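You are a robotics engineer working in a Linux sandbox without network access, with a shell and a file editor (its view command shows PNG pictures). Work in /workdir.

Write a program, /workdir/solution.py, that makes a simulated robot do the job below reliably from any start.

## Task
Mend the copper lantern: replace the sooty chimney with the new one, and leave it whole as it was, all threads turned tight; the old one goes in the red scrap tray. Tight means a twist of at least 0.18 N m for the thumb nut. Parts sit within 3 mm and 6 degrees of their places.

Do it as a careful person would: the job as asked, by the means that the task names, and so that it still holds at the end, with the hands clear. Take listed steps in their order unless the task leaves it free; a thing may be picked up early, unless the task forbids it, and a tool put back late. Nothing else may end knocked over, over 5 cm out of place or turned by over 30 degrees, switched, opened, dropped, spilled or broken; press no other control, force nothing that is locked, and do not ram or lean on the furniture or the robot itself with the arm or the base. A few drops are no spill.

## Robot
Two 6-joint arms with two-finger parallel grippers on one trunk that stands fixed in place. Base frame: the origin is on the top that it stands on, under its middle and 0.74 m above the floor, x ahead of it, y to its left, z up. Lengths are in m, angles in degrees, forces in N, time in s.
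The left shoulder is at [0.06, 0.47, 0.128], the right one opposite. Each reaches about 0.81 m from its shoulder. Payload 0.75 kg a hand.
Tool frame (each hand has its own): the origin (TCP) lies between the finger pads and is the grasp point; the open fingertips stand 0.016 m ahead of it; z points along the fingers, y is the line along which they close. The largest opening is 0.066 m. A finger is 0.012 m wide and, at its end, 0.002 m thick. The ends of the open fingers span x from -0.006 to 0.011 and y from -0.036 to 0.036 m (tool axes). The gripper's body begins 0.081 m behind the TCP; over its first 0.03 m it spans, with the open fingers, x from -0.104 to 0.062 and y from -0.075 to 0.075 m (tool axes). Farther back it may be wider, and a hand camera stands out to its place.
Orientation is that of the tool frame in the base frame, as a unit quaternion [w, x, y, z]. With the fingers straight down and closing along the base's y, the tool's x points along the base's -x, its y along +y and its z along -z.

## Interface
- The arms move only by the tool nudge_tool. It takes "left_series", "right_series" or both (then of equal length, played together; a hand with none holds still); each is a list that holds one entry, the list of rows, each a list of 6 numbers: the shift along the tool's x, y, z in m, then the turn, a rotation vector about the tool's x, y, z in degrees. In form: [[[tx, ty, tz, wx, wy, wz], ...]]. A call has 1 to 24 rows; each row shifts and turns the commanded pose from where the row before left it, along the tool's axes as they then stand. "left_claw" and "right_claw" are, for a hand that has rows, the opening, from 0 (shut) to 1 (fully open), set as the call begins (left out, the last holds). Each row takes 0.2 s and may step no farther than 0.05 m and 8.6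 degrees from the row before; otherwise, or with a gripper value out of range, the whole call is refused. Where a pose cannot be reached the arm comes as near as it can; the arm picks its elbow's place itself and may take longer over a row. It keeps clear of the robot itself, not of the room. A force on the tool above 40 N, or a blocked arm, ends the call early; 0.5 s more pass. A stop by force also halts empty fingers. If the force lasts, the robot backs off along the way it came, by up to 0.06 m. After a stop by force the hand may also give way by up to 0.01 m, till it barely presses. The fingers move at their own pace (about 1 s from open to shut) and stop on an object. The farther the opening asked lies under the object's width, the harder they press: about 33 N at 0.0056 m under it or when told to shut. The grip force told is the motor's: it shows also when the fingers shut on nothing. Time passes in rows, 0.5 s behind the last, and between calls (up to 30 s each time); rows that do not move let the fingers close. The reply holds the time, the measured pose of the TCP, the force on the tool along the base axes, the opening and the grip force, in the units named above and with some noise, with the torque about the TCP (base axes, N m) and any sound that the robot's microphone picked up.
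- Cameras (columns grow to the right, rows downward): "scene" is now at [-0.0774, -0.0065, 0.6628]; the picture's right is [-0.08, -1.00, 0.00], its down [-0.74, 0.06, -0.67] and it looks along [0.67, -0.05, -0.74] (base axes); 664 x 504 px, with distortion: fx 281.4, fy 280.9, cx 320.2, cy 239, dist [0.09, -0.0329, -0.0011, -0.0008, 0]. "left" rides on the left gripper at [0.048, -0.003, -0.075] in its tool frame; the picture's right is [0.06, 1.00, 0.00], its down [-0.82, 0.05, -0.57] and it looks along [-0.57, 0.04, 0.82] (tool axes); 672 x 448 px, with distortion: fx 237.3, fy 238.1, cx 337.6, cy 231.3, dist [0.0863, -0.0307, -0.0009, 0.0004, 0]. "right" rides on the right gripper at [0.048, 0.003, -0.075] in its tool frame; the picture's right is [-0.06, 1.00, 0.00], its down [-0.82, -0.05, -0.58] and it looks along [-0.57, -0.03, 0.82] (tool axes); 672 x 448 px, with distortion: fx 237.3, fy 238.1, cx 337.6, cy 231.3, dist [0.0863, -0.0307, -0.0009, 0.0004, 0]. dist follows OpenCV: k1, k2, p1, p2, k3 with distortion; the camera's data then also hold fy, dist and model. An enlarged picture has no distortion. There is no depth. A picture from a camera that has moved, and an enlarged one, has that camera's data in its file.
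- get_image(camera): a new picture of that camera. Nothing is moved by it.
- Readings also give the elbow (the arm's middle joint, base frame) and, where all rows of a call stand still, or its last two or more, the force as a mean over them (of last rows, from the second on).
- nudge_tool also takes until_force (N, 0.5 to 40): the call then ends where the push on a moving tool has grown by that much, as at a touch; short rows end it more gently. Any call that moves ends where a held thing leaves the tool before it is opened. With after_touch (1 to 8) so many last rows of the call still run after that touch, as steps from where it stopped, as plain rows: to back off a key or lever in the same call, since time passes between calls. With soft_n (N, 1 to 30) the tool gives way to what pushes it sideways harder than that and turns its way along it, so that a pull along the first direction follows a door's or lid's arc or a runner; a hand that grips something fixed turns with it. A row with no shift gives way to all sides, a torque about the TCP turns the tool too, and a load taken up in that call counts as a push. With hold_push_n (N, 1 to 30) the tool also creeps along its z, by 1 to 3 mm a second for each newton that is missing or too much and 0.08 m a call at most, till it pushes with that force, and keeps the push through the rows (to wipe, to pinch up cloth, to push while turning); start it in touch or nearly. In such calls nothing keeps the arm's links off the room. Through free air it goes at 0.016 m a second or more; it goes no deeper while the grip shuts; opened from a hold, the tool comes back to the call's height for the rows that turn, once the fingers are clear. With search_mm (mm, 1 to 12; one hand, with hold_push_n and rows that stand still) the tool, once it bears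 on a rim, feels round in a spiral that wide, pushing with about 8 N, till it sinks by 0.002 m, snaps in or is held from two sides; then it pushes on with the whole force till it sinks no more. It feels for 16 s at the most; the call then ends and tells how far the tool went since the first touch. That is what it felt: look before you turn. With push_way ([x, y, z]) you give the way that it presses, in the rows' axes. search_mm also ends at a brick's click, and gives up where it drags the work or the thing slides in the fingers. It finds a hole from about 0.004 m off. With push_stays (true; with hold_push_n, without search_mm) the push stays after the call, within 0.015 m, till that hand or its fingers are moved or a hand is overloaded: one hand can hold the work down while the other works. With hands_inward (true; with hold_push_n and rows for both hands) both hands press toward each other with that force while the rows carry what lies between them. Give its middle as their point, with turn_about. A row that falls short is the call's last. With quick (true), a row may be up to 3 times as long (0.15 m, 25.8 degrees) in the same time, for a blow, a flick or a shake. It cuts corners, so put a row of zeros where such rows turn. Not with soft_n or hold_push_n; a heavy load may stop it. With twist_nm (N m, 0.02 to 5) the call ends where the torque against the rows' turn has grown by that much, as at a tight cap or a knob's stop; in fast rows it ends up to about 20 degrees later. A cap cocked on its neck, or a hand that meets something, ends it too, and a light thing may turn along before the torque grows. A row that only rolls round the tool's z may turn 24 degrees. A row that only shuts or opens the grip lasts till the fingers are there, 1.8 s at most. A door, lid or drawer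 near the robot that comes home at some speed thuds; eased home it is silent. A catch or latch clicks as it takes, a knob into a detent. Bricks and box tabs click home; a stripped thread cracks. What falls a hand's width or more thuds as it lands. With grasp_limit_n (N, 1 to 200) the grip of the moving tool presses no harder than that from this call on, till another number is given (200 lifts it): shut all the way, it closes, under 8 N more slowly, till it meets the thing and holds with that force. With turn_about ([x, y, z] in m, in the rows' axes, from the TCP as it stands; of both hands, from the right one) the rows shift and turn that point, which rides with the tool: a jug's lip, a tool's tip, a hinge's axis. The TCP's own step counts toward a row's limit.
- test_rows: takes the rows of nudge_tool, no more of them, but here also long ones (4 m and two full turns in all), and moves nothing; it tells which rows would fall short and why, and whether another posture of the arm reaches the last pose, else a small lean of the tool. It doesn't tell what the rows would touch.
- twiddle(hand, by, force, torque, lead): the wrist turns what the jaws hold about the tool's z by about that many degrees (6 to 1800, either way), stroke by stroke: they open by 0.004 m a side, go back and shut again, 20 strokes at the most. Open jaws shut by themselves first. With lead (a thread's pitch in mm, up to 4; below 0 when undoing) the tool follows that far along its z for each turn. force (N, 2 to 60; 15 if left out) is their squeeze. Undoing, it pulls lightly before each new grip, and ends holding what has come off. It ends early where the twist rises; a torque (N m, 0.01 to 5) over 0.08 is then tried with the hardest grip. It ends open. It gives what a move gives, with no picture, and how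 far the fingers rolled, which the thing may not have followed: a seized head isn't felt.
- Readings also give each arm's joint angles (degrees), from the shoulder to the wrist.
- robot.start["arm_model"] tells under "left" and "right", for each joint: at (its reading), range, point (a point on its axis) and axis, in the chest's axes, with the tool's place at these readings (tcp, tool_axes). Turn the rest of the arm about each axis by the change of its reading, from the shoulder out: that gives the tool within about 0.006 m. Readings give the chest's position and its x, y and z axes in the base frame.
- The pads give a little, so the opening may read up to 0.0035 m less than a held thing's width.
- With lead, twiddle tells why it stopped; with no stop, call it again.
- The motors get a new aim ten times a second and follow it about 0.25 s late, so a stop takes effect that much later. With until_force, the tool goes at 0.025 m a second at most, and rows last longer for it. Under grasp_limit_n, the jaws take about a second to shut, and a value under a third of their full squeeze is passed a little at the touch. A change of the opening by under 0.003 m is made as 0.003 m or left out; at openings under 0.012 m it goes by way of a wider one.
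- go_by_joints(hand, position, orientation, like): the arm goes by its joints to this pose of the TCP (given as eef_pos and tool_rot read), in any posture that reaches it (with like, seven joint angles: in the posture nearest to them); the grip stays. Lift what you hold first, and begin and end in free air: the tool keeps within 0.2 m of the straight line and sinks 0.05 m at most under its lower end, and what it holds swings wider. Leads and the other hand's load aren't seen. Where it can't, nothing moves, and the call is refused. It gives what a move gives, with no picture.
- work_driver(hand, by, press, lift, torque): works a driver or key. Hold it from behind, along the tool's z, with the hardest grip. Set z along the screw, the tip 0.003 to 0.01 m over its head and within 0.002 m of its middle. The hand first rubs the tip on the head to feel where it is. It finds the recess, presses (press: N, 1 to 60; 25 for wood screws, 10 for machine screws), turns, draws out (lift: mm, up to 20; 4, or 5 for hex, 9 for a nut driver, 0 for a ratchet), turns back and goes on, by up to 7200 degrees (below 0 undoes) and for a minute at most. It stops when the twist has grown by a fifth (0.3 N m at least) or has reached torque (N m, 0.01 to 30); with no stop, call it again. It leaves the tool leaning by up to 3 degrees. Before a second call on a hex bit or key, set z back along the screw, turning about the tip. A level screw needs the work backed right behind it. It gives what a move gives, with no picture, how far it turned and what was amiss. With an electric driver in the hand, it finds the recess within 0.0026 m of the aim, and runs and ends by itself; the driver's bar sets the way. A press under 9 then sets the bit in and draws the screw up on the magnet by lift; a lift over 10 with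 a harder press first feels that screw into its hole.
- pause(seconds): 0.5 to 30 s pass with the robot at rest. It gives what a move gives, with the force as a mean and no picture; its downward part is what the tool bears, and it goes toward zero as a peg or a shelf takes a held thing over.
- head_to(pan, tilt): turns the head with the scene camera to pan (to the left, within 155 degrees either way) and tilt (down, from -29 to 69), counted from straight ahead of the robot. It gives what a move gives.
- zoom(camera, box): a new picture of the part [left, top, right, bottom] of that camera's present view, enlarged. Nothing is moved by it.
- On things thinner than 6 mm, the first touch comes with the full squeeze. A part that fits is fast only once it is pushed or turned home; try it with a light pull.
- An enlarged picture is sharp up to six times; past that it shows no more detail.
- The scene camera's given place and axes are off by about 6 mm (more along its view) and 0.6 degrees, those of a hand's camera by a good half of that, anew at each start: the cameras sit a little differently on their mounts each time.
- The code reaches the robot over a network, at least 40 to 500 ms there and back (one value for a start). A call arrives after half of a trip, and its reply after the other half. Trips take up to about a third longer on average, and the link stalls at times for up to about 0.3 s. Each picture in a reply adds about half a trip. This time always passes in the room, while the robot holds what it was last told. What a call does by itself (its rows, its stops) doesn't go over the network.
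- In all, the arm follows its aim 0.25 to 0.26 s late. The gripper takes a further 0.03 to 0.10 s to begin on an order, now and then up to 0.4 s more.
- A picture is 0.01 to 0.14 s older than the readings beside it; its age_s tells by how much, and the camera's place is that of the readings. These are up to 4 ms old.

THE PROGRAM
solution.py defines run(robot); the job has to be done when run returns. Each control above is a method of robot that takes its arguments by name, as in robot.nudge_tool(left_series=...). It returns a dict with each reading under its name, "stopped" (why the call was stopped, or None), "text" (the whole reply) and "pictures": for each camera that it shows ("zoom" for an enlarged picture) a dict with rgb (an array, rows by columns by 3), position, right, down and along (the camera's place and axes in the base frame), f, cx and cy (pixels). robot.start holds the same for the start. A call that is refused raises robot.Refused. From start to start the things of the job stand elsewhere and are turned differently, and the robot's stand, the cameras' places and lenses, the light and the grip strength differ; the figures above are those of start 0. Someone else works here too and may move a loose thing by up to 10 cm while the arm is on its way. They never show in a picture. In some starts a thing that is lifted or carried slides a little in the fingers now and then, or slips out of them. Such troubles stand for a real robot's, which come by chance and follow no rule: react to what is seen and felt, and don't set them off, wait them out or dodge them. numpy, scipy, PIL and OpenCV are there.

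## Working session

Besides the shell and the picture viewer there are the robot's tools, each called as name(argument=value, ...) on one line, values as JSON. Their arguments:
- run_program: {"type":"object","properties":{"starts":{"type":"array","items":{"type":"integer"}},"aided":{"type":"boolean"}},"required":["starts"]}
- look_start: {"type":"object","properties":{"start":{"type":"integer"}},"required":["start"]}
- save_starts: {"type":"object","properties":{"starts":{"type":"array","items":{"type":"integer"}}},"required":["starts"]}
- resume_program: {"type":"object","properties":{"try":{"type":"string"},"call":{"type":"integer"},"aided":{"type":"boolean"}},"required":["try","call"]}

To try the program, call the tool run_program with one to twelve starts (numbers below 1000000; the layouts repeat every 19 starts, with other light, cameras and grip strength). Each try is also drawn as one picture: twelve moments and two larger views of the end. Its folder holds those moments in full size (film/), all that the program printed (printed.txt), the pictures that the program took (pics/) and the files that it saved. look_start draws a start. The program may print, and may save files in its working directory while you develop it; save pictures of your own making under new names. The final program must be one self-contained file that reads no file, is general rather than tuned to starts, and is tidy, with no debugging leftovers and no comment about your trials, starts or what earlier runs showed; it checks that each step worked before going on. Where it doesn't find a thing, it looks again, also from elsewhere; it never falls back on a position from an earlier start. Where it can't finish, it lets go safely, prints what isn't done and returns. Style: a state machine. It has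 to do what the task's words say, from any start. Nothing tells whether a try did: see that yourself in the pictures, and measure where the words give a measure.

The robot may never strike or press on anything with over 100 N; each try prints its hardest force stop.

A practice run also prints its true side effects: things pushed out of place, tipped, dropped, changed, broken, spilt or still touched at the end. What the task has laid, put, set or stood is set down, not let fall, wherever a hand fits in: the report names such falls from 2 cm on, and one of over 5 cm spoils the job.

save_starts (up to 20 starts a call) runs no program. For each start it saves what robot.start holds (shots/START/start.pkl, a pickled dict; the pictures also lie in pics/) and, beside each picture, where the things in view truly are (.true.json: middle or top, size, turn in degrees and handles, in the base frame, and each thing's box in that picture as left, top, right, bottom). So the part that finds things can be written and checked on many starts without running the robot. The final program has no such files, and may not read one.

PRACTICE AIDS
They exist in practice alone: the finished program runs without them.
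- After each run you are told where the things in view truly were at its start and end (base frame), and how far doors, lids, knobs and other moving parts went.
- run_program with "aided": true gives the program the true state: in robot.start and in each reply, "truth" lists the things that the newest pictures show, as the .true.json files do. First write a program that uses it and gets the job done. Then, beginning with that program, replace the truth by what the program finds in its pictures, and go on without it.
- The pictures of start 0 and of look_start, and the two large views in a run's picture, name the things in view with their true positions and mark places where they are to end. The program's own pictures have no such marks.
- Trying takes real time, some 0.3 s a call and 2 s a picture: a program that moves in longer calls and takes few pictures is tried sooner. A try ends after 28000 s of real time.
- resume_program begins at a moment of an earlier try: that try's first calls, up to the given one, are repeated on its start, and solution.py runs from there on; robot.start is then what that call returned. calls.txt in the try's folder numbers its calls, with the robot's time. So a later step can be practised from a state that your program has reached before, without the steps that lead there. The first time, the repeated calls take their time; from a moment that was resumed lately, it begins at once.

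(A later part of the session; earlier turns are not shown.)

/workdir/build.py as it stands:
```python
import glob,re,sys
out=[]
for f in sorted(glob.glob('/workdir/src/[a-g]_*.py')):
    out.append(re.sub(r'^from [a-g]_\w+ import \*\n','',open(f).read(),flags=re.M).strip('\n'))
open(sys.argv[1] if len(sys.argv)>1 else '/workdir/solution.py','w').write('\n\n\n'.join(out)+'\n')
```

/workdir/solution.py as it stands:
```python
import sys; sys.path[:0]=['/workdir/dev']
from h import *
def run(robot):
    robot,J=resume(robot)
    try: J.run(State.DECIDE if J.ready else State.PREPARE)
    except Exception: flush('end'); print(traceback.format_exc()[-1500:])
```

```bash
cd /workdir && python build.py && wc solution.py && sed -n 1,660p solution.py
```

```text
 2010 12486 99682 solution.py
"""Mends the copper lantern: takes it apart, scraps the sooty chimney, fits the new one and builds it up again."""
from collections import Counter
from enum import Enum, auto
from functools import lru_cache

import cv2
import numpy as np
from scipy.sparse.csgraph import dijkstra
from scipy.spatial import ConvexHull, cKDTree
from scipy.spatial.transform import Rotation

MM = 0.001
DEG = np.pi / 180
UP = np.array([0.0, 0.0, 1.0])
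FLAT = np.array([1.0, 1.0, 0.0])


# ----------------------------------------------------------------------------
# Poses (4 x 4 matrices; m and radians)
# ----------------------------------------------------------------------------

def rot(vector):
    return cv2.Rodrigues(np.array(vector, float))[0]


def rotvec(matrix):
    return Rotation.from_matrix(matrix[:3, :3]).as_rotvec()


def pose(place=(0, 0, 0), axes=None):
    T = np.eye(4)
    T[:3, 3] = place
    if axes is not None:
        T[:3, :3] = axes[:3, :3]
    return T


def inv(T):
    return pose(-T[:3, :3].T @ T[:3, 3], T[:3, :3].T)


def apply(T, points):
    return np.asarray(points, float) @ T[:3, :3].T + T[:3, 3]


def shifted(T, by):
    return pose(T[:3, 3] + by, T)


def norm(vector):
    return float(np.linalg.norm(vector))


def unit(vectors):
    return vectors / np.maximum(np.linalg.norm(vectors, axis=-1, keepdims=True), 1e-12)


def wrap(angle, period=2 * np.pi):
    return (angle + period / 2) % period - period / 2


def bearing(vector):
    return float(np.arctan2(vector[1], vector[0]))


def tilt(T):
    return float(np.arccos(np.clip(T[2, 2], -1, 1)))


def upright(place, yaw=0.0):
    return pose(place, rot(UP * yaw))


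def fingers_down(yaw, lean=0.0):
    """Tool axes with the camera facing along yaw and the fingers leaning that way from straight down."""
    return rot(UP * yaw) @ rot([0, -lean, 0]) @ np.diag([-1.0, 1.0, -1.0])


def gap(start, end):
    """The shift and the turn, in the base's axes, that lead from one pose to another."""
    return np.r_[end[:3, 3] - start[:3, 3], rotvec(end[:3, :3] @ start[:3, :3].T)]


def between(start, end, share):
    way = share * gap(start, end)
    return pose(start[:3, 3] + way[:3], rot(way[3:]) @ start[:3, :3])


def grid(length, width, pitch):
    """Level points all over a rectangle around the origin."""
    xs, ys = (np.linspace(-size / 2, size / 2, round(size / pitch) + 1) for size in (length, width))
    return np.array([[x, y, 0.0] for x in xs for y in ys])


# ----------------------------------------------------------------------------
# Shapes of the things (mm; each has its origin in the middle of its underside)
# ----------------------------------------------------------------------------

FAR = 0.04


def circle(radius, z, x=0.0, sides=32):
    a = np.arange(sides) * 2 * np.pi / sides
    return np.stack([x + radius * np.cos(a), radius * np.sin(a), np.full(sides, float(z))], 1)


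def oblong(length, width, radius, z):
    corners = circle(radius / np.cos(np.pi / 16), z, sides=16) @ rot(UP * np.pi / 16)
    return corners + np.sign(corners) * [length / 2 - radius, width / 2 - radius, 0]


def rim(radius, z, x=0.0, sides=32):
    points = circle(radius, z, x, sides)
    return np.vstack([points, points[:1]]), UP if z else -UP


def lathe(profile, x=0.0, sides=32):
    return np.vstack([circle(radius, z, x, sides) for radius, z in profile])


def block(length, width, bottom, top, x=0.0, y=0.0):
    return np.array([[x + i * length / 2, y + j * width / 2, z] for i in (-1, 1) for j in (-1, 1) for z in (bottom, top)])


def hoop(radius, wire, z):
    section = circle(wire, 0, radius, 10)
    cuts = [section @ rot([0, k * np.pi / 6, 0]).T + [0, 0, z] for k in range(13)]
    return [np.vstack(pair) for pair in zip(cuts, cuts[1:])]


class Shape:
    """Convex solids, lines on their faces (each with its face's normal), and masks: solids without useful edges."""

    def __init__(self, solids, lines=(), masks=(), crease=40):
        self.solids = [points * MM for points in (*solids, *masks)]
        self.hulls, edges = [], []
        for k, points in enumerate(self.solids):
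            hull = ConvexHull(points)
            middle = hull.points.mean(0)
            planes = hull.equations[np.unique(hull.equations.round(5), axis=0, return_index=True)[1]]
            self.hulls.append((middle, np.linalg.norm(hull.points - middle, axis=1).max(), planes))
            for i, neighbours in enumerate(hull.neighbors):
                for j in neighbours[neighbours > i]:
                    n0, n1 = hull.equations[i, :3], hull.equations[j, :3]
                    if n0 @ n1 < 0.99999:
                        a, b = np.intersect1d(hull.simplices[i], hull.simplices[j])
                        shown = k < len(solids)
                        edges.append((hull.points[a], hull.points[b], n0 * shown, n1 * shown, n0 @ n1 < np.cos(crease * DEG)))
        for points, normal in lines:
            edges += [(a * MM, b * MM, normal, normal, True) for a, b in zip(points, points[1:])]
        self.a, self.b, self.n0, self.n1, self.sharp = (np.array(column) for column in zip(*edges))
        points = np.vstack([np.linspace(a, b, int(norm(b - a) / (5 * MM)) + 2) for a, b in zip(self.a, self.b)])
        points = points[np.argsort(-np.linalg.norm(points - points.mean(0), axis=1))]
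        self.top = points[:, 2].max()
        self.middle = (points.min(0) + points.max(0)) / 2
        self.radius = np.linalg.norm(points - self.middle, axis=1).max()
        self.points = points[np.unique((points / (5 * MM)).round(), axis=0, return_index=True)[1]]

    def resting(self, axes):
        """The pose in which the shape, turned to these axes, touches down with its middle over the origin."""
        return pose(-axes @ self.middle * FLAT - (np.vstack(self.solids) @ axes[2]).min() * UP, axes)

    def distance(self, points):
        """How far, at least, the nearest of these points lies outside the shape."""
        least = FAR
        for middle, radius, planes in self.hulls:
            near = points[np.linalg.norm(points - middle, axis=1) < radius + least]
            if len(near):
                least = min(least, (near @ planes[:, :3].T + planes[:, 3]).max(1).min())
        return least

    def outline(self, eye):
        """The ends of the edges that show from eye (in the shape's frame)."""
        front0 = np.einsum("ij,ij->i", self.n0, eye - self.a) > 0
        front1 = np.einsum("ij,ij->i", self.n1, eye - self.a) > 0
        shown = (front0 != front1) | (self.sharp & front0)
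        return self.a[shown], self.b[shown]

    def hides(self, eye, points, grow):
        """Which of the points lie behind this shape, grown by that much."""
        hidden = np.zeros(len(points), bool)
        rays = points - eye
        ways = unit(rays)
        for middle, radius, planes in self.hulls:
            near = np.flatnonzero(np.linalg.norm(np.cross(ways, middle - eye), axis=1) < radius + 2 * abs(grow))
            height = planes[:, :3] @ eye + planes[:, 3] - grow
            rate = rays[near] @ planes[:, :3].T
            at = -height / np.where(np.abs(rate) < 1e-12, 1e-12, rate)
            enters = np.where(rate < 0, at, 0).max(1, initial=0)
            leaves = np.where(rate >= 0, at, 1).min(1, initial=1)
            hidden[near[enters < leaves]] = True
        return hidden


ROD_X = 50
FOOT = Shape([lathe([(65, 0), (66, 4), (62.7, 30), (58.1, 38)], sides=48), lathe([(22.2, 38), (22.2, 48)])]
             + [lathe([(2.7, 38), (2.87, 176.8), (2.2, 178)], x, 16) for x in (-ROD_X, ROD_X)],
             [rim(17.7, 48)], [lathe([(7, 38), (7, 48), (3, 58)], sides=8)], crease=45)
CHIMNEY = Shape([lathe([(15.85, 0), (15.85, 72)])], [rim(12.7, z) for z in (0, 72)])
GLOBE = Shape([lathe([(28.4, 0), (28.4, 90)])], [rim(24, z) for z in (0, 90)])
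TUBES = CHIMNEY, GLOBE
COWL = Shape([lathe([(29.5, 6), (29.5, 9), (21.9, 11.9)], sides=40),
              lathe([(21.9, 11.9), (22, 29.3), (19, 37), (3, 40)], sides=40)], [], [lathe([(22.5, 0), (22.5, 6)], sides=16)])
YOKE = Shape([np.vstack([block(124, 19.9, 0.5, 4.5), block(123, 18.9, 0, 5)])],
             [rim(3.6, 5, x, 20) for x in (-ROD_X, ROD_X)], hoop(12.5, 3.3, 20), crease=60)
NUT = Shape([lathe([(6.5, 0), (6.5, 5)], sides=12), lathe([(13, 5), (13, 15)], sides=12)],
            [rim(3.2, z, sides=12) for z in (0, 15)])

FINGER_EDGE = np.array([[12.7, 10.9, -5], [8.4, 1.6, 16], [8.4, -0.15, 16], [-1.5, -0.15, 16], [-16.6, 4.2, -26]])
FINGER_BODY = [np.vstack([FINGER_EDGE, [[-1.5, 1.6, 16], [16, 3, -20], [16, 18, -20], [-28, 7, -58], [-28, 36, -58], [16, 7, -58], [16, 36, -58]]]),
               np.array([[x, y, z] for x, z in ((16, -20), (25, -28), (31, -42), (30, -66), (0, -66)) for y in (4, 36)], float)]
FINGER_EDGES = {side: Shape([], [(FINGER_EDGE * [1, side, 1], np.array([1.0, 0, 0]))]) for side in (-1, 1)}
FINGERS = {side: Shape([points * [1, side, 1] for points in FINGER_BODY]) for side in (-1, 1)}
PALM = Shape([block(72, 150, -111, -81), block(104, 56, -135, -81, -52), block(30, 28, -110, -66, 47), block(70, 66, -225, -111)])
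FOREARM = Shape([block(50, 56, 0, 320), block(72, 48, 190, 270, 11)])
TRAY_WALL = [oblong(130 - 2 * inset, 100 - 2 * inset, 10.5 - inset, z) for inset, z in ((0, 3), (0, 24), (2.6, 24.5), (2.6, 3))]
TRAY = Shape([np.vstack([oblong(125, 95, 8, 0), TRAY_WALL[0]])], [(np.vstack([ring, ring[:1]]), UP) for ring in TRAY_WALL[1:3]],
             [np.vstack([ring[[k - 1, k]] for ring in TRAY_WALL]) for k in range(16)], crease=120)
MAST = Shape([lathe([(55, 0), (55, 60)], sides=12), lathe([(35, 60), (35, 600)], sides=8)])
ARM_BASE = Shape([lathe([(125, 0), (125, 25)], sides=8), lathe([(80, 25), (80, 80), (50, 170)], sides=8)])
BOARD_SIZE = np.array([620, 330]) * MM
BOARD = Shape([block(*BOARD_SIZE / MM, -1, 0)])


# ----------------------------------------------------------------------------
# Seeing: shapes are fitted to the edges in a picture
# ----------------------------------------------------------------------------

class View:
    """A picture without distortion, and the pose of its camera (x right, y down, z along)."""

    def __init__(self, picture):
        rgb = np.ascontiguousarray(picture["rgb"], np.uint8)
        self.f, self.centre = float(picture["f"]), np.array([picture["cx"], picture["cy"]], float)
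        if picture.get("dist") is not None:
            lens = np.array([[self.f, 0, self.centre[0]], [0, picture["fy"], self.centre[1]], [0, 0, 1]])
            plain = lens.copy()
            plain[1, 1] = self.f
            rgb = cv2.undistort(rgb, lens, np.array(picture["dist"], float), None, plain)
        axes = np.array([picture["right"], picture["down"], picture["along"]], float).T
        self.pose = pose(picture["position"], Rotation.from_matrix(axes).as_matrix())
        self.rgb = rgb
        self.size = np.array(rgb.shape[1::-1])
        level = np.log(cv2.GaussianBlur(rgb.astype(np.float32), (0, 0), 0.9) + 20)
        r, g, b = cv2.split(level)
        self.tones = cv2.merge([(r + g + b) / 3, 1.5 * (r - g), (r + g) / 2 - b])

    def project(self, points):
        local = apply(inv(self.pose), points)
        return self.f * local[..., :2] / np.maximum(local[..., 2:], 1e-4) + self.centre

    def on_level(self, pixels, z):
        """Where the rays through these pixels meet the level plane at height z."""
        flat = (np.asarray(pixels, float) - self.centre) / self.f
        rays = np.concatenate([flat, np.ones(flat.shape[:-1] + (1,))], -1) @ self.pose[:3, :3].T
        return self.pose[:3, 3] + rays * (z - self.pose[2, 3]) / np.minimum(rays[..., 2:], -1e-3)

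    def shows(self, points, border=4):
        pixels = self.project(points)
        return np.all((pixels > border) & (pixels < self.size - 1 - border), -1)

    def tone_at(self, points):
        columns, rows = self.project(points[self.shows(points)]).astype(int).T
        return np.median(self.tones[rows, columns], 0)

    def silhouette(self, things):
        mask = np.zeros(self.size[::-1], np.uint8)
        for shape, T in things:
            for points in shape.solids:
                pixels = np.clip(self.project(apply(T, points)), -9999, 9999).round().astype(np.int32)
                cv2.fillConvexPoly(mask, cv2.convexHull(pixels), 1)
        return mask

    def match(self, likeness, shape, T):
        """Slides a shape on its level to where likeness is high within its silhouette and low around it."""
        inside = cv2.morphologyEx(self.silhouette([(shape, T)]), cv2.MORPH_OPEN, np.ones((3, 3)))
        if not inside.any():
            return 0.0, T
        reach = int(np.sqrt(inside.sum()) / 2) + 2
        around = cv2.dilate(inside, np.ones((reach | 1, reach | 1))) - inside
        x, y, w, h = cv2.boundingRect(around | inside)
        template = (inside / inside.sum() - around / max(around.sum(), 1))[y:y + h, x:x + w].astype(np.float32)
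        window = np.pad(likeness, reach)[y:y + h + 2 * reach, x:x + w + 2 * reach]
        _, score, _, corner = cv2.minMaxLoc(cv2.matchTemplate(window, template, cv2.TM_CCORR))
        place = self.on_level(self.project(T[:3, 3]) + corner - reach, T[2, 3])
        return score, pose(place, T)

    def edge_points(self, things, others=(), spacing=5.0):
        """Points on the visible edges of things, a list of (shape, pose), with the edges' directions."""
        eye = self.pose[:3, 3]
        points, ways = [], []
        for shape, T in things:
            a, b = (apply(T, ends) for ends in shape.outline(apply(inv(T), eye)))
            length = np.minimum(np.linalg.norm(self.project(a) - self.project(b), axis=1), 1500)
            total = np.cumsum(length)
            marks = np.arange(spacing / 2, total[-1] if len(total) else 0, spacing)
            k = np.searchsorted(total, marks)
            points.append(b[k] + (a[k] - b[k]) * ((total[k] - marks) / length[k])[:, None])
            ways.append(unit(b[k] - a[k]))
        points, ways = np.vstack(points), np.vstack(ways)
        keep = self.shows(points)
        points, ways = points[keep], ways[keep]
        for group, grow in ((things, -0.1 * MM), (others, 0.7 * MM)):
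            for shape, T in group:
                keep = ~shape.hides(apply(inv(T), eye), apply(inv(T), points), grow)
                points, ways = points[keep], ways[keep]
        return points, ways

    def normals(self, points, ways):
        pixels = self.project(points)
        along = unit(self.project(points + 0.1 * MM * ways) - pixels)
        return pixels, along[:, ::-1] * [1, -1]

    def steps_across(self, pixels, normals, reach):
        """For each pixel, the offsets along its normal and the strengths of the tone steps there."""
        offsets = np.arange(-reach - 2, reach + 3, dtype=float)
        grid = pixels[:, None] + normals[:, None] * offsets[None, :, None]
        side = (normals[:, ::-1] * [1, -1])[:, None]
        tones = sum(cv2.remap(self.tones, (grid + k * side).astype(np.float32), None, cv2.INTER_LINEAR,
                              borderMode=cv2.BORDER_REPLICATE) for k in (-2, 0, 2)) / 3
< truncated lines 322-368 >
...s = (offsets - (rate @ step)[:, None]) / 1.5
            share = float((np.minimum(strength / 0.45, 1) * np.exp(-0.5 * miss ** 2)).max(1).mean())
        return move, share, count

    def rates(self, local, frame, move):
        """How the pixels of these points change with each of the six numbers of move."""
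        def pixels(m):
            return self.project(apply(frame @ pose(m[:3], rot(m[3:])), local))
        now = pixels(move)
        return np.stack([(pixels(move + 1e-5 * e) - now) / 1e-5 for e in np.eye(6)], -1)

    def fit(self, things, others, frame, spread, search=0.0, guesses=3):
        """Moves things as one body onto the picture's edges.

        spread is how far they may shift along (m) and turn about (rad) the axes of frame; search is how far
        off (m) they may be across the view. Gives the motion and the share of their edges that were found.
        """
        spread = np.maximum(np.array(spread, float), 1e-6)
        starts = [np.zeros(6)]
        points, ways = self.edge_points(things, others)
        if len(points) < 12:
            return np.eye(4), 0.0
        if search:
            depth = np.median(apply(inv(self.pose), points)[:, 2])
            rate = self.rates(apply(inv(frame), points), frame, starts[0]).reshape(-1, 6)
            normal = rate.T @ rate / len(points) + np.diag(spread ** -2.0) * 25
            for shift in self.best_shifts(*self.normals(points, ways), min(search * self.f / depth, 250), guesses):
                if norm(shift) > 4:
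                    starts.append(np.linalg.solve(normal, rate.T @ np.tile(shift, len(points)) / len(points)))
        tries = [self.refine(things, others, frame, spread, move, (7, 4, 2.5, 1.6)) for move in starts]
        move = max(tries, key=lambda t: t[1] * min(1.0, 1.5 * t[2] / len(points)))[0]
        move, share, _ = self.refine(things, others, frame, spread, move, (2.0, 1.3, 1.1))
        return frame @ pose(move[:3], rot(move[3:])) @ inv(frame), share


class Camera:
    def __init__(self, robot, name):
        self.robot, self.name = robot, name
        self.lens, self.error = View(robot.start["pictures"][name]), np.zeros(3)

    def picture(self, points, margin, lens=None):
        """An enlarged picture that takes in these points."""
        lens = lens or self.lens
        points = np.vstack([points + margin * way for way in np.vstack([np.eye(3), -np.eye(3)])])
        pixels = (lens.project(points) - lens.centre) * 1.04 + lens.centre
        middle = (pixels.min(0) + pixels.max(0)) / 2
        low = np.clip(np.minimum(pixels.min(0), middle - [60, 40]), [70, 0], lens.size - [190, 80])
        high = np.clip(pixels.max(0), low + [120, 80], lens.size - [70, 0])
        view = View(self.robot.zoom(camera=self.name, box=[int(x) for x in (*low, *high)])["pictures"]["zoom"])
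        view.pose = shifted(view.pose, self.error)
        return view


# ----------------------------------------------------------------------------
# The arms
# ----------------------------------------------------------------------------

JOINTS = [0, 1, 3, 4, 5, 6]
WIDEST = 66 * MM
LEAST_ELBOW = 20 * DEG
USUAL_SAG = np.radians([0, 1.0, 0.9, 0, -0.1, 0])

# How far the joints may truly be off their readings (variances): throughout, and from posture to posture.
LASTING_ERROR = np.diag(np.radians([0, 0.6, 0.7, 2.5, 2.2, 1.7]) ** 2)
PASSING_ERROR = np.diag(np.radians([0, 0.15, 0.15, 0.4, 0.4, 0.4]) ** 2)


class Trouble(Exception):
    """A step did not work out."""


class Chain:
    """The kinematics of one arm whose joints are off their readings by offsets."""

    def __init__(self, start, name):
        model, chest = start["arm_model"][name], np.array(start["chest position"])
        self.rest, self.offsets = np.radians(model["at"])[JOINTS], np.zeros(6)
        self.low, self.high = (np.radians(model["range"])[JOINTS] + [2 * DEG, -2 * DEG]).T
        self.low[2] = LEAST_ELBOW
        self.points = np.array(model["point"])[JOINTS] + chest
        self.axes = unit(np.array(model["axis"])[JOINTS])
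        self.tool = pose(model["tcp"] + chest, Rotation.from_matrix(np.array(model["tool_axes"]).T).as_matrix())
        self.shoulder, elbow, wrist = self.points[[1, 2, 4]]
        self.lengths = norm(elbow - self.shoulder), norm(wrist - elbow)
        self.wrist = apply(inv(self.tool), wrist)
        self.zero = self.rest[:3] - self.angles_to(wrist)

    def angles_to(self, wrist):
        way, (a, b) = wrist - self.shoulder, self.lengths
        d = norm(way)
        return np.array([self.axes[0, 2] * bearing(way),
                         np.arccos(way[2] / d) - np.arccos((a * a + d * d - b * b) / (2 * a * d)),
                         np.arccos((d * d - a * a - b * b) / (2 * a * b))])

    def links(self, joints):
        """The tool's pose, and a point on each joint's axis and its direction."""
        T, points, axes = np.eye(4), [], []
        for point, axis, angle in zip(self.points, self.axes, joints + self.offsets - self.rest):
            points.append(apply(T, point))
            axes.append(T[:3, :3] @ axis)
            turn = rot(axis * angle)
            T = T @ pose(point - turn @ point, turn)
        return T @ self.tool, np.array(points), np.array(axes)

    def forward(self, joints):
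        return self.links(joints)[0]

    def jacobian(self, joints, point=(0, 0, 0)):
        T, points, axes = self.links(joints)
        return np.vstack([np.cross(axes, apply(T, point) - points).T, axes.T])

    def spare_reach(self, target):
        return sum(self.lengths) - norm(apply(target, self.wrist) - self.shoulder)

    def inverse(self, target, like=None):
        """The joints that reach the target with the elbow up, and with the wrist bent the same way as in like; or None."""
        if not 0 < self.spare_reach(target) < 0.48:
            return None
        joints = np.r_[self.zero + self.angles_to(apply(target, self.wrist)), 0, 0, 0]
        straight, _, axes = self.links(joints - self.offsets)
        signs = np.sign(np.einsum("ij,ji->i", axes[3:], straight[:3, [2, 1, 2]]))
        joints[3:] = signs * Rotation.from_matrix(straight[:3, :3].T @ target[:3, :3]).as_euler("ZYZ")
        if abs(joints[3]) > 110 * DEG if like is None else like[4] < 0:
            joints[3:] = wrap(joints[3:] * [1, -1, 1] + [np.pi, 0, np.pi])
        joints -= self.offsets
        joints += np.linalg.lstsq(self.jacobian(joints), gap(self.forward(joints), target), rcond=1e-3)[0]
        return joints if np.all((joints > self.low) & (joints < self.high)) else None


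class Arm:
    """Drives one arm. Each joint rests within its play of aim + sag; both are learnt as it moves."""

    def __init__(self, robot, name):
        self.robot, self.name = robot, name
        self.motors, self.chain = Chain(robot.start, name), Chain(robot.start, name)
        self.take(robot.start)
        self.aim = self.joints - USUAL_SAG
        self.sag = USUAL_SAG.copy()
        self.play = np.radians([0.3, 0.55, 0.3, 0.1, 0.1, 0.3])
        self.errors = self.next_errors = np.zeros(6), LASTING_ERROR

    def take(self, reply):
        self.reply = reply
        joints = np.radians(reply[self.name + "_joint angles"])[JOINTS]
        miss = reply[self.name + "_eef_pos"] - self.motors.forward(joints)[:3, 3]
        rate = self.motors.jacobian(joints)[:3]
        self.joints = joints + rate.T @ np.linalg.solve(rate @ rate.T + 0.005 * np.eye(3), miss)
        self.read = self.motors.forward(self.joints)
        self.width, self.squeeze = reply[self.name + "_grip_width"], reply[self.name + "_gripper_force"]
        self.force = np.array(reply[self.name + "_contact_force"])
        self.torque = np.array(reply[self.name + "_wrist_torque"])

    @property
    def tool(self):
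        return self.chain.forward(self.joints)

    def correct(self, point, miss):
        """Sets the joints' offsets so that a point that rides with the tool rises and tilts by miss (a Kalman step)."""
        mean, doubt = self.errors
        rates = self.chain.jacobian(self.joints, point)[2:5]
        gain = rates.T @ np.linalg.inv(rates @ (doubt + PASSING_ERROR) @ rates.T)
        step = gain @ (miss + rates @ (self.chain.offsets - mean))
        self.chain.offsets = mean + (doubt + PASSING_ERROR) @ step
        self.next_errors = mean + doubt @ step, doubt - doubt @ gain @ rates @ doubt + 0.03 * PASSING_ERROR

    def move_on(self):
        """Keeps what the last correction in this posture says about the lasting offsets, and drops the rest."""
        self.errors = self.next_errors
        self.chain.offsets = self.errors[0]

    def joints_for(self, tool, near=True):
        joints = self.chain.inverse(tool, self.joints if near else None)
        if joints is None:
            raise Trouble("a pose is out of reach")
        return joints

    def send(self, aims, opening=None, **options):
        """Commands these joint angles, one row each."""
        if opening is not None:
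            options[self.name + "_claw"] = float(np.clip(opening / WIDEST, 0, 1))
        for first in range(0, len(aims), 24):
            batch = [self.aim] + list(aims[first:first + 24])
            poses = [self.motors.forward(joints) for joints in batch]
            steps = [inv(a) @ b for a, b in zip(poses, poses[1:])]
            options[self.name + "_series"] = [[np.r_[step[:3, 3], rotvec(step) / DEG].tolist() for step in steps]]
            self.take(self.robot.nudge_tool(**options))
            self.aim = batch[-1]
            if self.reply["stopped"]:
                self.aim = self.joints.copy()
                raise Trouble(self.reply["stopped"])
            if "out of reach" in self.reply["text"]:
                self.aim = self.joints - self.sag
                raise Trouble("the arm fell short of a pose")

    def jump(self, joints):
        """Commands a posture that is close by outright, so that the aim is known whatever it was."""
        read = self.motors.forward(joints)
        x, y, z, w = Rotation.from_matrix(read[:3, :3]).as_quat()
        self.take(self.robot.go_by_joints(hand=self.name, position=read[:3, 3].tolist(), orientation=[w, x, y, z],
                                          like=np.insert(joints / DEG, 2, 0).tolist()))
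        self.aim, self.sag = joints, USUAL_SAG.copy()

    def learn(self, before):
        moved, lag = self.joints - before, self.joints - self.aim
        share = 0.0 if abs(moved).max() > 5 * DEG else 0.35
        for j in range(6):
            way = np.sign(moved[j]) if abs(moved[j]) > 0.12 * DEG else np.sign(self.sag[j] - lag[j])
            extra = way * (self.sag[j] - lag[j]) - self.play[j]
            if abs(moved[j]) > 0.12 * DEG or extra > 0:
                self.sag[j] -= 0.7 * (1 - share) * way * extra
                self.play[j] = np.clip(self.play[j] + 0.7 * share * extra, 0, 2 * DEG)

    def follow(self, track, **options):
        """Leads the joints along a track of close postures, each aimed at from the far side of its play."""
        before = last = self.joints
        aims = [self.aim]
        for joints in track:
            way = np.sign(joints - last)
            aims.append(np.where(abs(joints - last) > 1e-6, joints - self.sag + way * self.play, aims[-1]))
            last = joints
        self.send(aims[1:], **options)
        self.learn(before)

    def sweep(self, joints, speed=0.035, **options):
        """Goes to a posture, all joints together. Rows cannot lead through a straight wrist, so it jumps past that."""
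        start, way = self.joints, joints - self.joints
        if start[4] * joints[4] < 0:
            before, after = np.clip((abs(start[4]) + np.array([-8, 8]) * DEG) / abs(way[4]), 0, 1)
            self.sweep(start + before * way, speed, **options)
            self.jump(start + after * way)
            way = joints - self.joints
        rates = [self.chain.jacobian(self.joints + part * way) @ way for part in np.linspace(0, 1, 5)]
        rows = max(max(norm(rate[:3]) / speed, norm(rate[3:]) / (6.5 * DEG)) for rate in rates)
        self.follow([self.joints + part * way for part in eased(rows)], **options)

    def glide(self, target, speed=0.012, **options):
        """Goes to a pose in a straight line."""
        start = self.tool
        way = gap(start, target)
        rows = max(norm(way[:3]) / speed, norm(way[3:]) / (5 * DEG))
        self.follow([self.joints_for(between(start, target, share)) for share in eased(rows)], **options)

    def inch(self, target):
        """One small move toward the target, leaving alone the joints that need not move."""
        weights = np.array([1 / (0.2 * MM)] * 2 + [1 / (0.4 * MM)] + [1 / (0.5 * DEG)] * 3)
        jacobian = weights[:, None] * self.chain.jacobian(self.joints)
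        miss = weights * gap(self.tool, target)
        free = np.ones(6, bool)
        for _ in range(2):
            step, part = np.zeros(6), jacobian[:, free]
            step[free] = np.linalg.solve(part.T @ part + np.eye(free.sum()) / (1.5 * DEG) ** 2, part.T @ miss)
            free &= np.abs(step) > 0.03 * DEG
        aim = np.where(step != 0, self.joints + step - self.sag + np.sign(step) * self.play, self.aim)
        self.send([self.aim + 0.7 * (aim - self.aim), aim])

    def settle(self, target, across=0.6 * MM, along=1.0 * MM, tries=8):
        """Closes in on a pose in free air, to within these distances across and along the vertical."""
        for _ in range(tries):
            miss = gap(self.tool, target)
            if norm(miss[:2]) < across and abs(miss[2]) < along and norm(miss[3:]) < 0.8 * DEG:
                return
            before = self.joints
            if norm(miss[:3]) > 6 * MM or norm(miss[3:]) > 3 * DEG:
                self.glide(target)
            else:
                self.inch(target)
                self.learn(before)

    def relax(self, rows=2, **options):
        """Stays, with each joint's aim in the middle of its play so that the tool presses on nothing."""
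        self.send([self.joints - self.sag] * rows, **options)

    def roll(self, angle, rate=20 * DEG, **options):
        count = int(np.ceil(abs(angle) / rate))
        self.send([self.aim + np.eye(6)[5] * angle * (k + 1) / count for k in range(count)], **options)


def eased(rows):
    """Shares of a way that takes about that many rows at full speed, starting and ending gently."""
    speeds = np.r_[0.4, np.ones(max(int(np.ceil(rows - 1)), 0)), 0.5, 0.15]
    return np.cumsum(speeds) / speeds.sum()


# ----------------------------------------------------------------------------
# What is where
# ----------------------------------------------------------------------------

BOARD_TOP, TRAY_FLOOR = 10 * MM, 4 * MM
SEEN, FALLEN = 0.57, 6 * DEG
PINCH = pose([3 * MM, 0, 14 * MM])

# Colours as a View's tones less those of the grey board: the middle, and how far they spread.
COPPER = (-0.1, 0.80, 0.72), (0.90, 0.25, 0.25)
RED = (-0.2, 1.12, 0.48), (0.80, 0.40, 0.17)
```

```bash
cd /workdir && sed -n 660,905p solution.py
```

```text
RED = (-0.2, 1.12, 0.48), (0.80, 0.40, 0.17)
BRASS = (0.0, 0.33, 0.87), (0.90, 0.20, 0.30)
AMBER = (0.05, 0.32, 0.70), (0.35, 0.26, 0.27)
GLASS = (0.8, -0.14, -0.08), (0.35, 0.14, 0.12)
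SOOT = (-0.85, 0.28, 0.22), (0.95, 0.34, 0.24)


class Part:
    """A thing on the board.

    A lantern part has a seat on the foot, with play mm to the sides; it is guided over the last entry mm down to that
    and is clear of it lift mm higher. Fallen over, it may rest at one of slopes (degrees). grips tells how high on it
    it is gripped and how wide it is there (mm): when it stands, and when it has fallen.
    """

    doubted, fallen, yaw = False, False, 0.0

    def __init__(self, name, shape, colour, seat=(0, 0), play=0, entry=0, lift=0, slopes=(), grips=(), squeeze=15, round_=True):
        self.name, self.shape, self.colour, self.squeeze, self.round = name, shape, colour, squeeze, round_
        self.seat = pose([seat[0] * MM, 0, seat[1] * MM])
        self.play, self.entry, self.lift = play * MM, entry * MM, lift * MM
        self.slopes, self.grips = np.radians(slopes), np.array(grips) * MM
        self.base, self.local = None, None

    @property
    def grip(self):
        return self.grips[int(self.fallen), 0]

    @property
    def width(self):
        return self.grips[int(self.fallen), 1]

    @property
    def opening(self):
        return min(max(self.width + 13 * MM, 30 * MM), WIDEST)

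    @property
    def known(self):
        return self.local is not None and (self.base is None or self.base.known)

    @property
    def pose(self):
        return self.local if self.base is None else self.base.pose @ self.local

    @property
    def points(self):
        return apply(self.pose, self.shape.points)

    def put(self, local, base=None):
        """Notes that the part has this pose on base (the foot or a hand) or stands free."""
        self.local, self.base, self.doubted = local, base, False
        if local is not None and not isinstance(base, Arm):
            self.yaw, self.fallen = bearing(local[:3, 0]), base is None and tilt(local) > FALLEN

    def off_end(self, angle):
        """An angle from the part's top, or from its nearer end if it is a tube, which stands on either."""
        return min(angle, np.pi - angle) if self.shape in TUBES else angle

    def nearest_seat(self):
        """The pose on the foot that is nearest to the noted one, of those that the part can have in its seat."""
        miss = gap(self.seat, self.local)
        if self.shape is NUT:
            return self.seat @ upright(miss[2] * UP, miss[5])
        return shifted(self.seat, np.clip(miss[:3], -self.play, self.play) * FLAT)

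    def grasp(self, yaw, lean):
        """The tool's pose in the part's frame."""
        return pose([0, 0, self.grip], fingers_down(yaw, lean)) @ pose([0, 0, 10 * MM * np.sin(lean) ** 2]) @ inv(PINCH)

    def rests(self):
        """The poses in which the part can rest on a level top, a tube also leaning, with its middle over the origin."""
        hinge, slopes = np.eye(3)[int(self.round)], [0, *self.slopes] + [55 * DEG, 72 * DEG] * (self.shape in TUBES)
        return [self.shape.resting(rot(UP * (self.yaw + turn * DEG)) @ rot(hinge * slope)) for slope in slopes
                for turn in ([0] if self.round and np.sin(slope) < 0.1 else range(-90, 270 if slope else 90, 15))]


class World:
    def __init__(self):
        self.board = None
        self.foot = Part("lantern", FOOT, COPPER, grips=[(60, 5.4)], squeeze=60, round_=False)
        self.tray = Part("scrap tray", TRAY, RED, round_=False)
        self.new, self.old = (Part(name, CHIMNEY, colour, (0, 38), play=3, entry=10, lift=26,
                                   slopes=[90], grips=[(58, 30), (36, 30)])
                              for name, colour in (("new chimney", GLASS), ("sooty chimney", SOOT)))
        self.globe = Part("globe", GLOBE, AMBER, (0, 38), play=2, entry=10, lift=72,
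                          slopes=[90], grips=[(70, 57), (45, 57)])
        self.cowl = Part("cowl", COWL, COPPER, (0, 122), play=3.5, entry=6, lift=6,
                         slopes=[110, 170], grips=[(20, 44), (9, 58)])
        self.yoke = Part("yoke", YOKE, BRASS, (0, 162), entry=16, lift=16,
                         slopes=[105], grips=[(3, 20), (20, 31)], squeeze=25, round_=False)
        self.nuts = [Part("thumb nut", NUT, BRASS, (x, 167), entry=11, lift=11,
                          slopes=[38, 90, 180], grips=[(7, 25), (10, 25)], squeeze=25) for x in (-ROD_X, ROD_X)]
        self.parts = [self.foot, self.tray, self.new, self.old, self.globe, self.cowl, self.yoke] + self.nuts
        for part in self.parts[3:]:
            part.put(part.seat, self.foot)

    def group(self, base):
        """A thing with all that stands on it."""
        return [base] + [part for part in self.parts if part.base is base]

    def shapes(self, without=()):
        return [(part.shape, part.pose) for part in self.parts if part.known and part not in without]

    def inset(self, place):
        """How far a place lies within the board's edges."""
        return (BOARD_SIZE / 2 - abs(apply(inv(self.board), place)[..., :2])).min(-1)

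    def level(self, place):
        """The height at which a thing rests at that place."""
        return BOARD_TOP + TRAY_FLOOR if self.in_tray(place) else BOARD_TOP * (self.inset(place) > -10 * MM)

    def in_tray(self, place):
        return self.tray.known and np.all(abs(apply(inv(self.tray.pose), place)[:2]) < TRAY.points.max(0)[:2] - 8 * MM)

    @property
    def scrapped(self):
        return self.old.known and self.old.base is None and self.in_tray(apply(self.old.pose, CHIMNEY.middle))


def clearance(movers, obstacles, floor=BOARD_TOP - 6 * MM):
    """The least distance between two lists of (shape, pose), and from the first down to the floor."""
    least = FAR
    for shape, T in movers:
        middle = apply(T, shape.middle)
        least = min(least, (shape.points @ T[2, :3]).min() + T[2, 3] - floor)
        for other, U in obstacles:
            if norm(apply(U, other.middle) - middle) < shape.radius + other.radius + least:
                least = min(least, other.distance(apply(inv(U) @ T, shape.points)),
                            shape.distance(apply(inv(T) @ U, other.points)))
    return least


def ground_plan(things):
    """A search tree of the places over which these things, a list of (shape, pose), stand."""
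    points = np.vstack([apply(T, shape.points) for shape, T in things])
    return cKDTree(points[points[:, 2] < 0.22, :2])


def levelled(T, motion):
    """The pose T, moved only by the level shift and the turn about the vertical that are in motion."""
    return upright([*(motion @ T)[:2, 3], T[2, 3]], rotvec(motion)[2]) @ pose(axes=T)


def find_board(view):
    """The pose of the board: the grey oblong with the most wood around it, or None."""
    pitch = 5 * MM
    places = (grid(1.2, 1.6, pitch) + [0.35, 0, BOARD_TOP]).reshape(241, 321, 3)
    warmth = cv2.remap(view.tones[..., 2].copy(), view.project(places).astype(np.float32), None, cv2.INTER_LINEAR)
    cells = grid(0.76, 0.76, pitch)
    found = []
    for yaw in np.arange(0, 180, 2) * DEG:
        inset = (BOARD_SIZE / 2 - abs(cells @ rot(UP * yaw))[:, :2]).min(1).reshape(153, 153)
        inside, around = (inset > 0) & (inset < 40 * MM), (inset < 0) & (inset > -20 * MM)
        score = cv2.filter2D(warmth, -1, around / around.sum() - inside / inside.sum(), borderType=cv2.BORDER_CONSTANT)
        found.append((score.max(), upright(places.reshape(-1, 3)[score.argmax()], yaw)))
    score, board = max(found, key=lambda f: f[0])
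    return board if score > 0.12 else None


class Search:
    """Looks over the whole board with one camera."""

    def __init__(self, world, camera, cover=()):
        self.world, self.camera, self.cover = world, camera, list(cover)
        self.view = camera.picture(apply(world.board, BOARD.points), 70 * MM)
        self.tones = self.view.tones - self.view.tone_at(apply(world.board, grid(*BOARD_SIZE * 0.9, 20 * MM)))

    def patches(self, part, others):
        """Where the part's colour shows, and where other things would hide it."""
        middle, spread = part.colour
        hidden = self.view.silhouette([thing for thing in others if thing[0] is not TRAY or part.colour is COPPER])
        return ((((self.tones - middle) / spread) ** 2).sum(2) < 1).astype(np.uint8) * (1 - hidden), hidden

    def misses(self, part):
        """Whether the part's place is in plain view and the part is not there."""
        coloured, hidden = self.patches(part, self.world.shapes(without=[part]) + self.cover)
        inside = self.view.silhouette([(part.shape, part.pose)])
        if (inside * hidden).sum() >= 0.4 * inside.sum() or not self.view.shows(part.points).all():
            return False
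        score, T = self.view.match((coloured + 0.3 * hidden).astype(np.float32), part.shape, part.pose)
        return score < 0.2 or norm(gap(part.pose, T)[:2]) > 20 * MM

    def guesses(self, part, others):
        """Poses in which the part would explain a patch of its colour, with how well; the best first."""
        view = self.view
        coloured, hidden = self.patches(part, others)
        likeness = (coloured + 0.3 * hidden).astype(np.float32)
        height = BOARD_TOP + min(part.shape.middle[2], 30 * MM)
        places = []
        for mask in (coloured * view.silhouette([(BOARD, self.world.board)]), coloured):
            _, _, stats, centres = cv2.connectedComponentsWithStats(cv2.morphologyEx(mask, cv2.MORPH_OPEN, np.ones((3, 3))))
            for place in view.on_level(centres[1 + np.argsort(-stats[1:, cv2.CC_STAT_AREA])[:6]], height):
                if self.world.inset(place) > -0.12 and all(norm(place - other) > 10 * MM for other in places):
                    places.append(place)
        found = [view.match(likeness, part.shape, shifted(rest, place * FLAT + self.world.level(place) * UP))
                 for place in places for rest in part.rests()]
        return sorted((f for f in found if f[0] > 0.25), key=lambda f: -f[0])

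    def fit(self, view, part, T, level):
        """Fits a part, with what shows on it, from the pose T, keeping it level or not.

        Gives the weight of the edges found, which is less for an unlikely pose, their share, and the pose.
        """
        group = self.world.group(part)
        shown = [(part.shape, T)] + [(p.shape, T @ p.local) for p in group[1:] if p.shape is not CHIMNEY]
        others = self.world.shapes(without=group) + self.cover
        turns = [0.3 * DEG, 0.3 * DEG, 0 if part.round else 8 * DEG] if level else [8 * DEG] * 3
        search, tries = (20 * MM, 2) if part.colour is SOOT else (8 * MM, 1)
        spread = [search, search, 4 * MM if part.entry else 0] + turns
        motion, share = view.fit(shown, others, pose(apply(T, part.shape.middle)), spread, search, tries + 3 * (level and part.round))
        weight = (share - 0.35) * len(view.edge_points([(shape, motion @ U) for shape, U in shown], others)[0])
        if level or tilt(T) < FALLEN and not self.propped(part, motion @ T, others):
            return weight * (1.3 if level else 0.8), share, levelled(T, motion)
        unrest = min(abs(part.slopes - tilt(motion @ T)).min(), 17 * DEG)
        return weight * (1 - unrest) * (tilt(motion @ T) > FALLEN), share, motion @ T

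    def propped(self, part, T, others):
        """Whether a part in that pose is tipped up, with another thing or the board's edge there to rest on."""
        on_edge = abs(self.world.inset(T[:3, 3])) < 0.8 * part.shape.radius
        return tilt(T) > FALLEN and (tilt(T) > 3 * FALLEN or on_edge or clearance([(part.shape, T)], others, -FAR * 2) < 4 * MM)

    def find(self, part):
        """Notes where the part is and gives True, if it is in sight. A known part is only sought near where it was."""
        guesses = self.guesses(part, self.world.shapes(without=self.world.group(part)) + self.cover)
        if part.known:
            guesses = [(score, T) for score, T in guesses if norm(gap(part.pose, T)[:2]) < 0.15] + [(0.25, part.pose)] * part.fallen
        for _ in range(3):
            if not guesses:
                break
            best, place = guesses[0]
            here = [norm(apply(T - place, part.shape.middle)) < 30 * MM for _, T in guesses]
            view = self.camera.picture(apply(place, part.shape.points), 25 * MM)
            starts = [T for (score, T), near in zip(guesses, here) if near and score > 0.7 * best]
            fits = [self.fit(view, part, T, True) for T in starts if np.sin(tilt(T)) < 0.001]
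            fits += [self.fit(view, part, T, False) for T in starts if len(part.slopes)]
            weight, share, T = max(fits, key=lambda fit: fit[0])
            if part.shape is FOOT:
                turned = (upright(T[:3, 3], part.yaw + turn * DEG) for turn in range(-90, 90, 6))
                weight, share, T = max((self.fit(view, part, guess, True) for guess in turned), key=lambda fit: fit[1])
            if weight > 17 and share > SEEN - 0.1 * (part.colour in (GLASS, AMBER) and best > 0.45):
                part.put(T)
                return True
            guesses = [guess for guess, near in zip(guesses, here) if not near]
        return False
```

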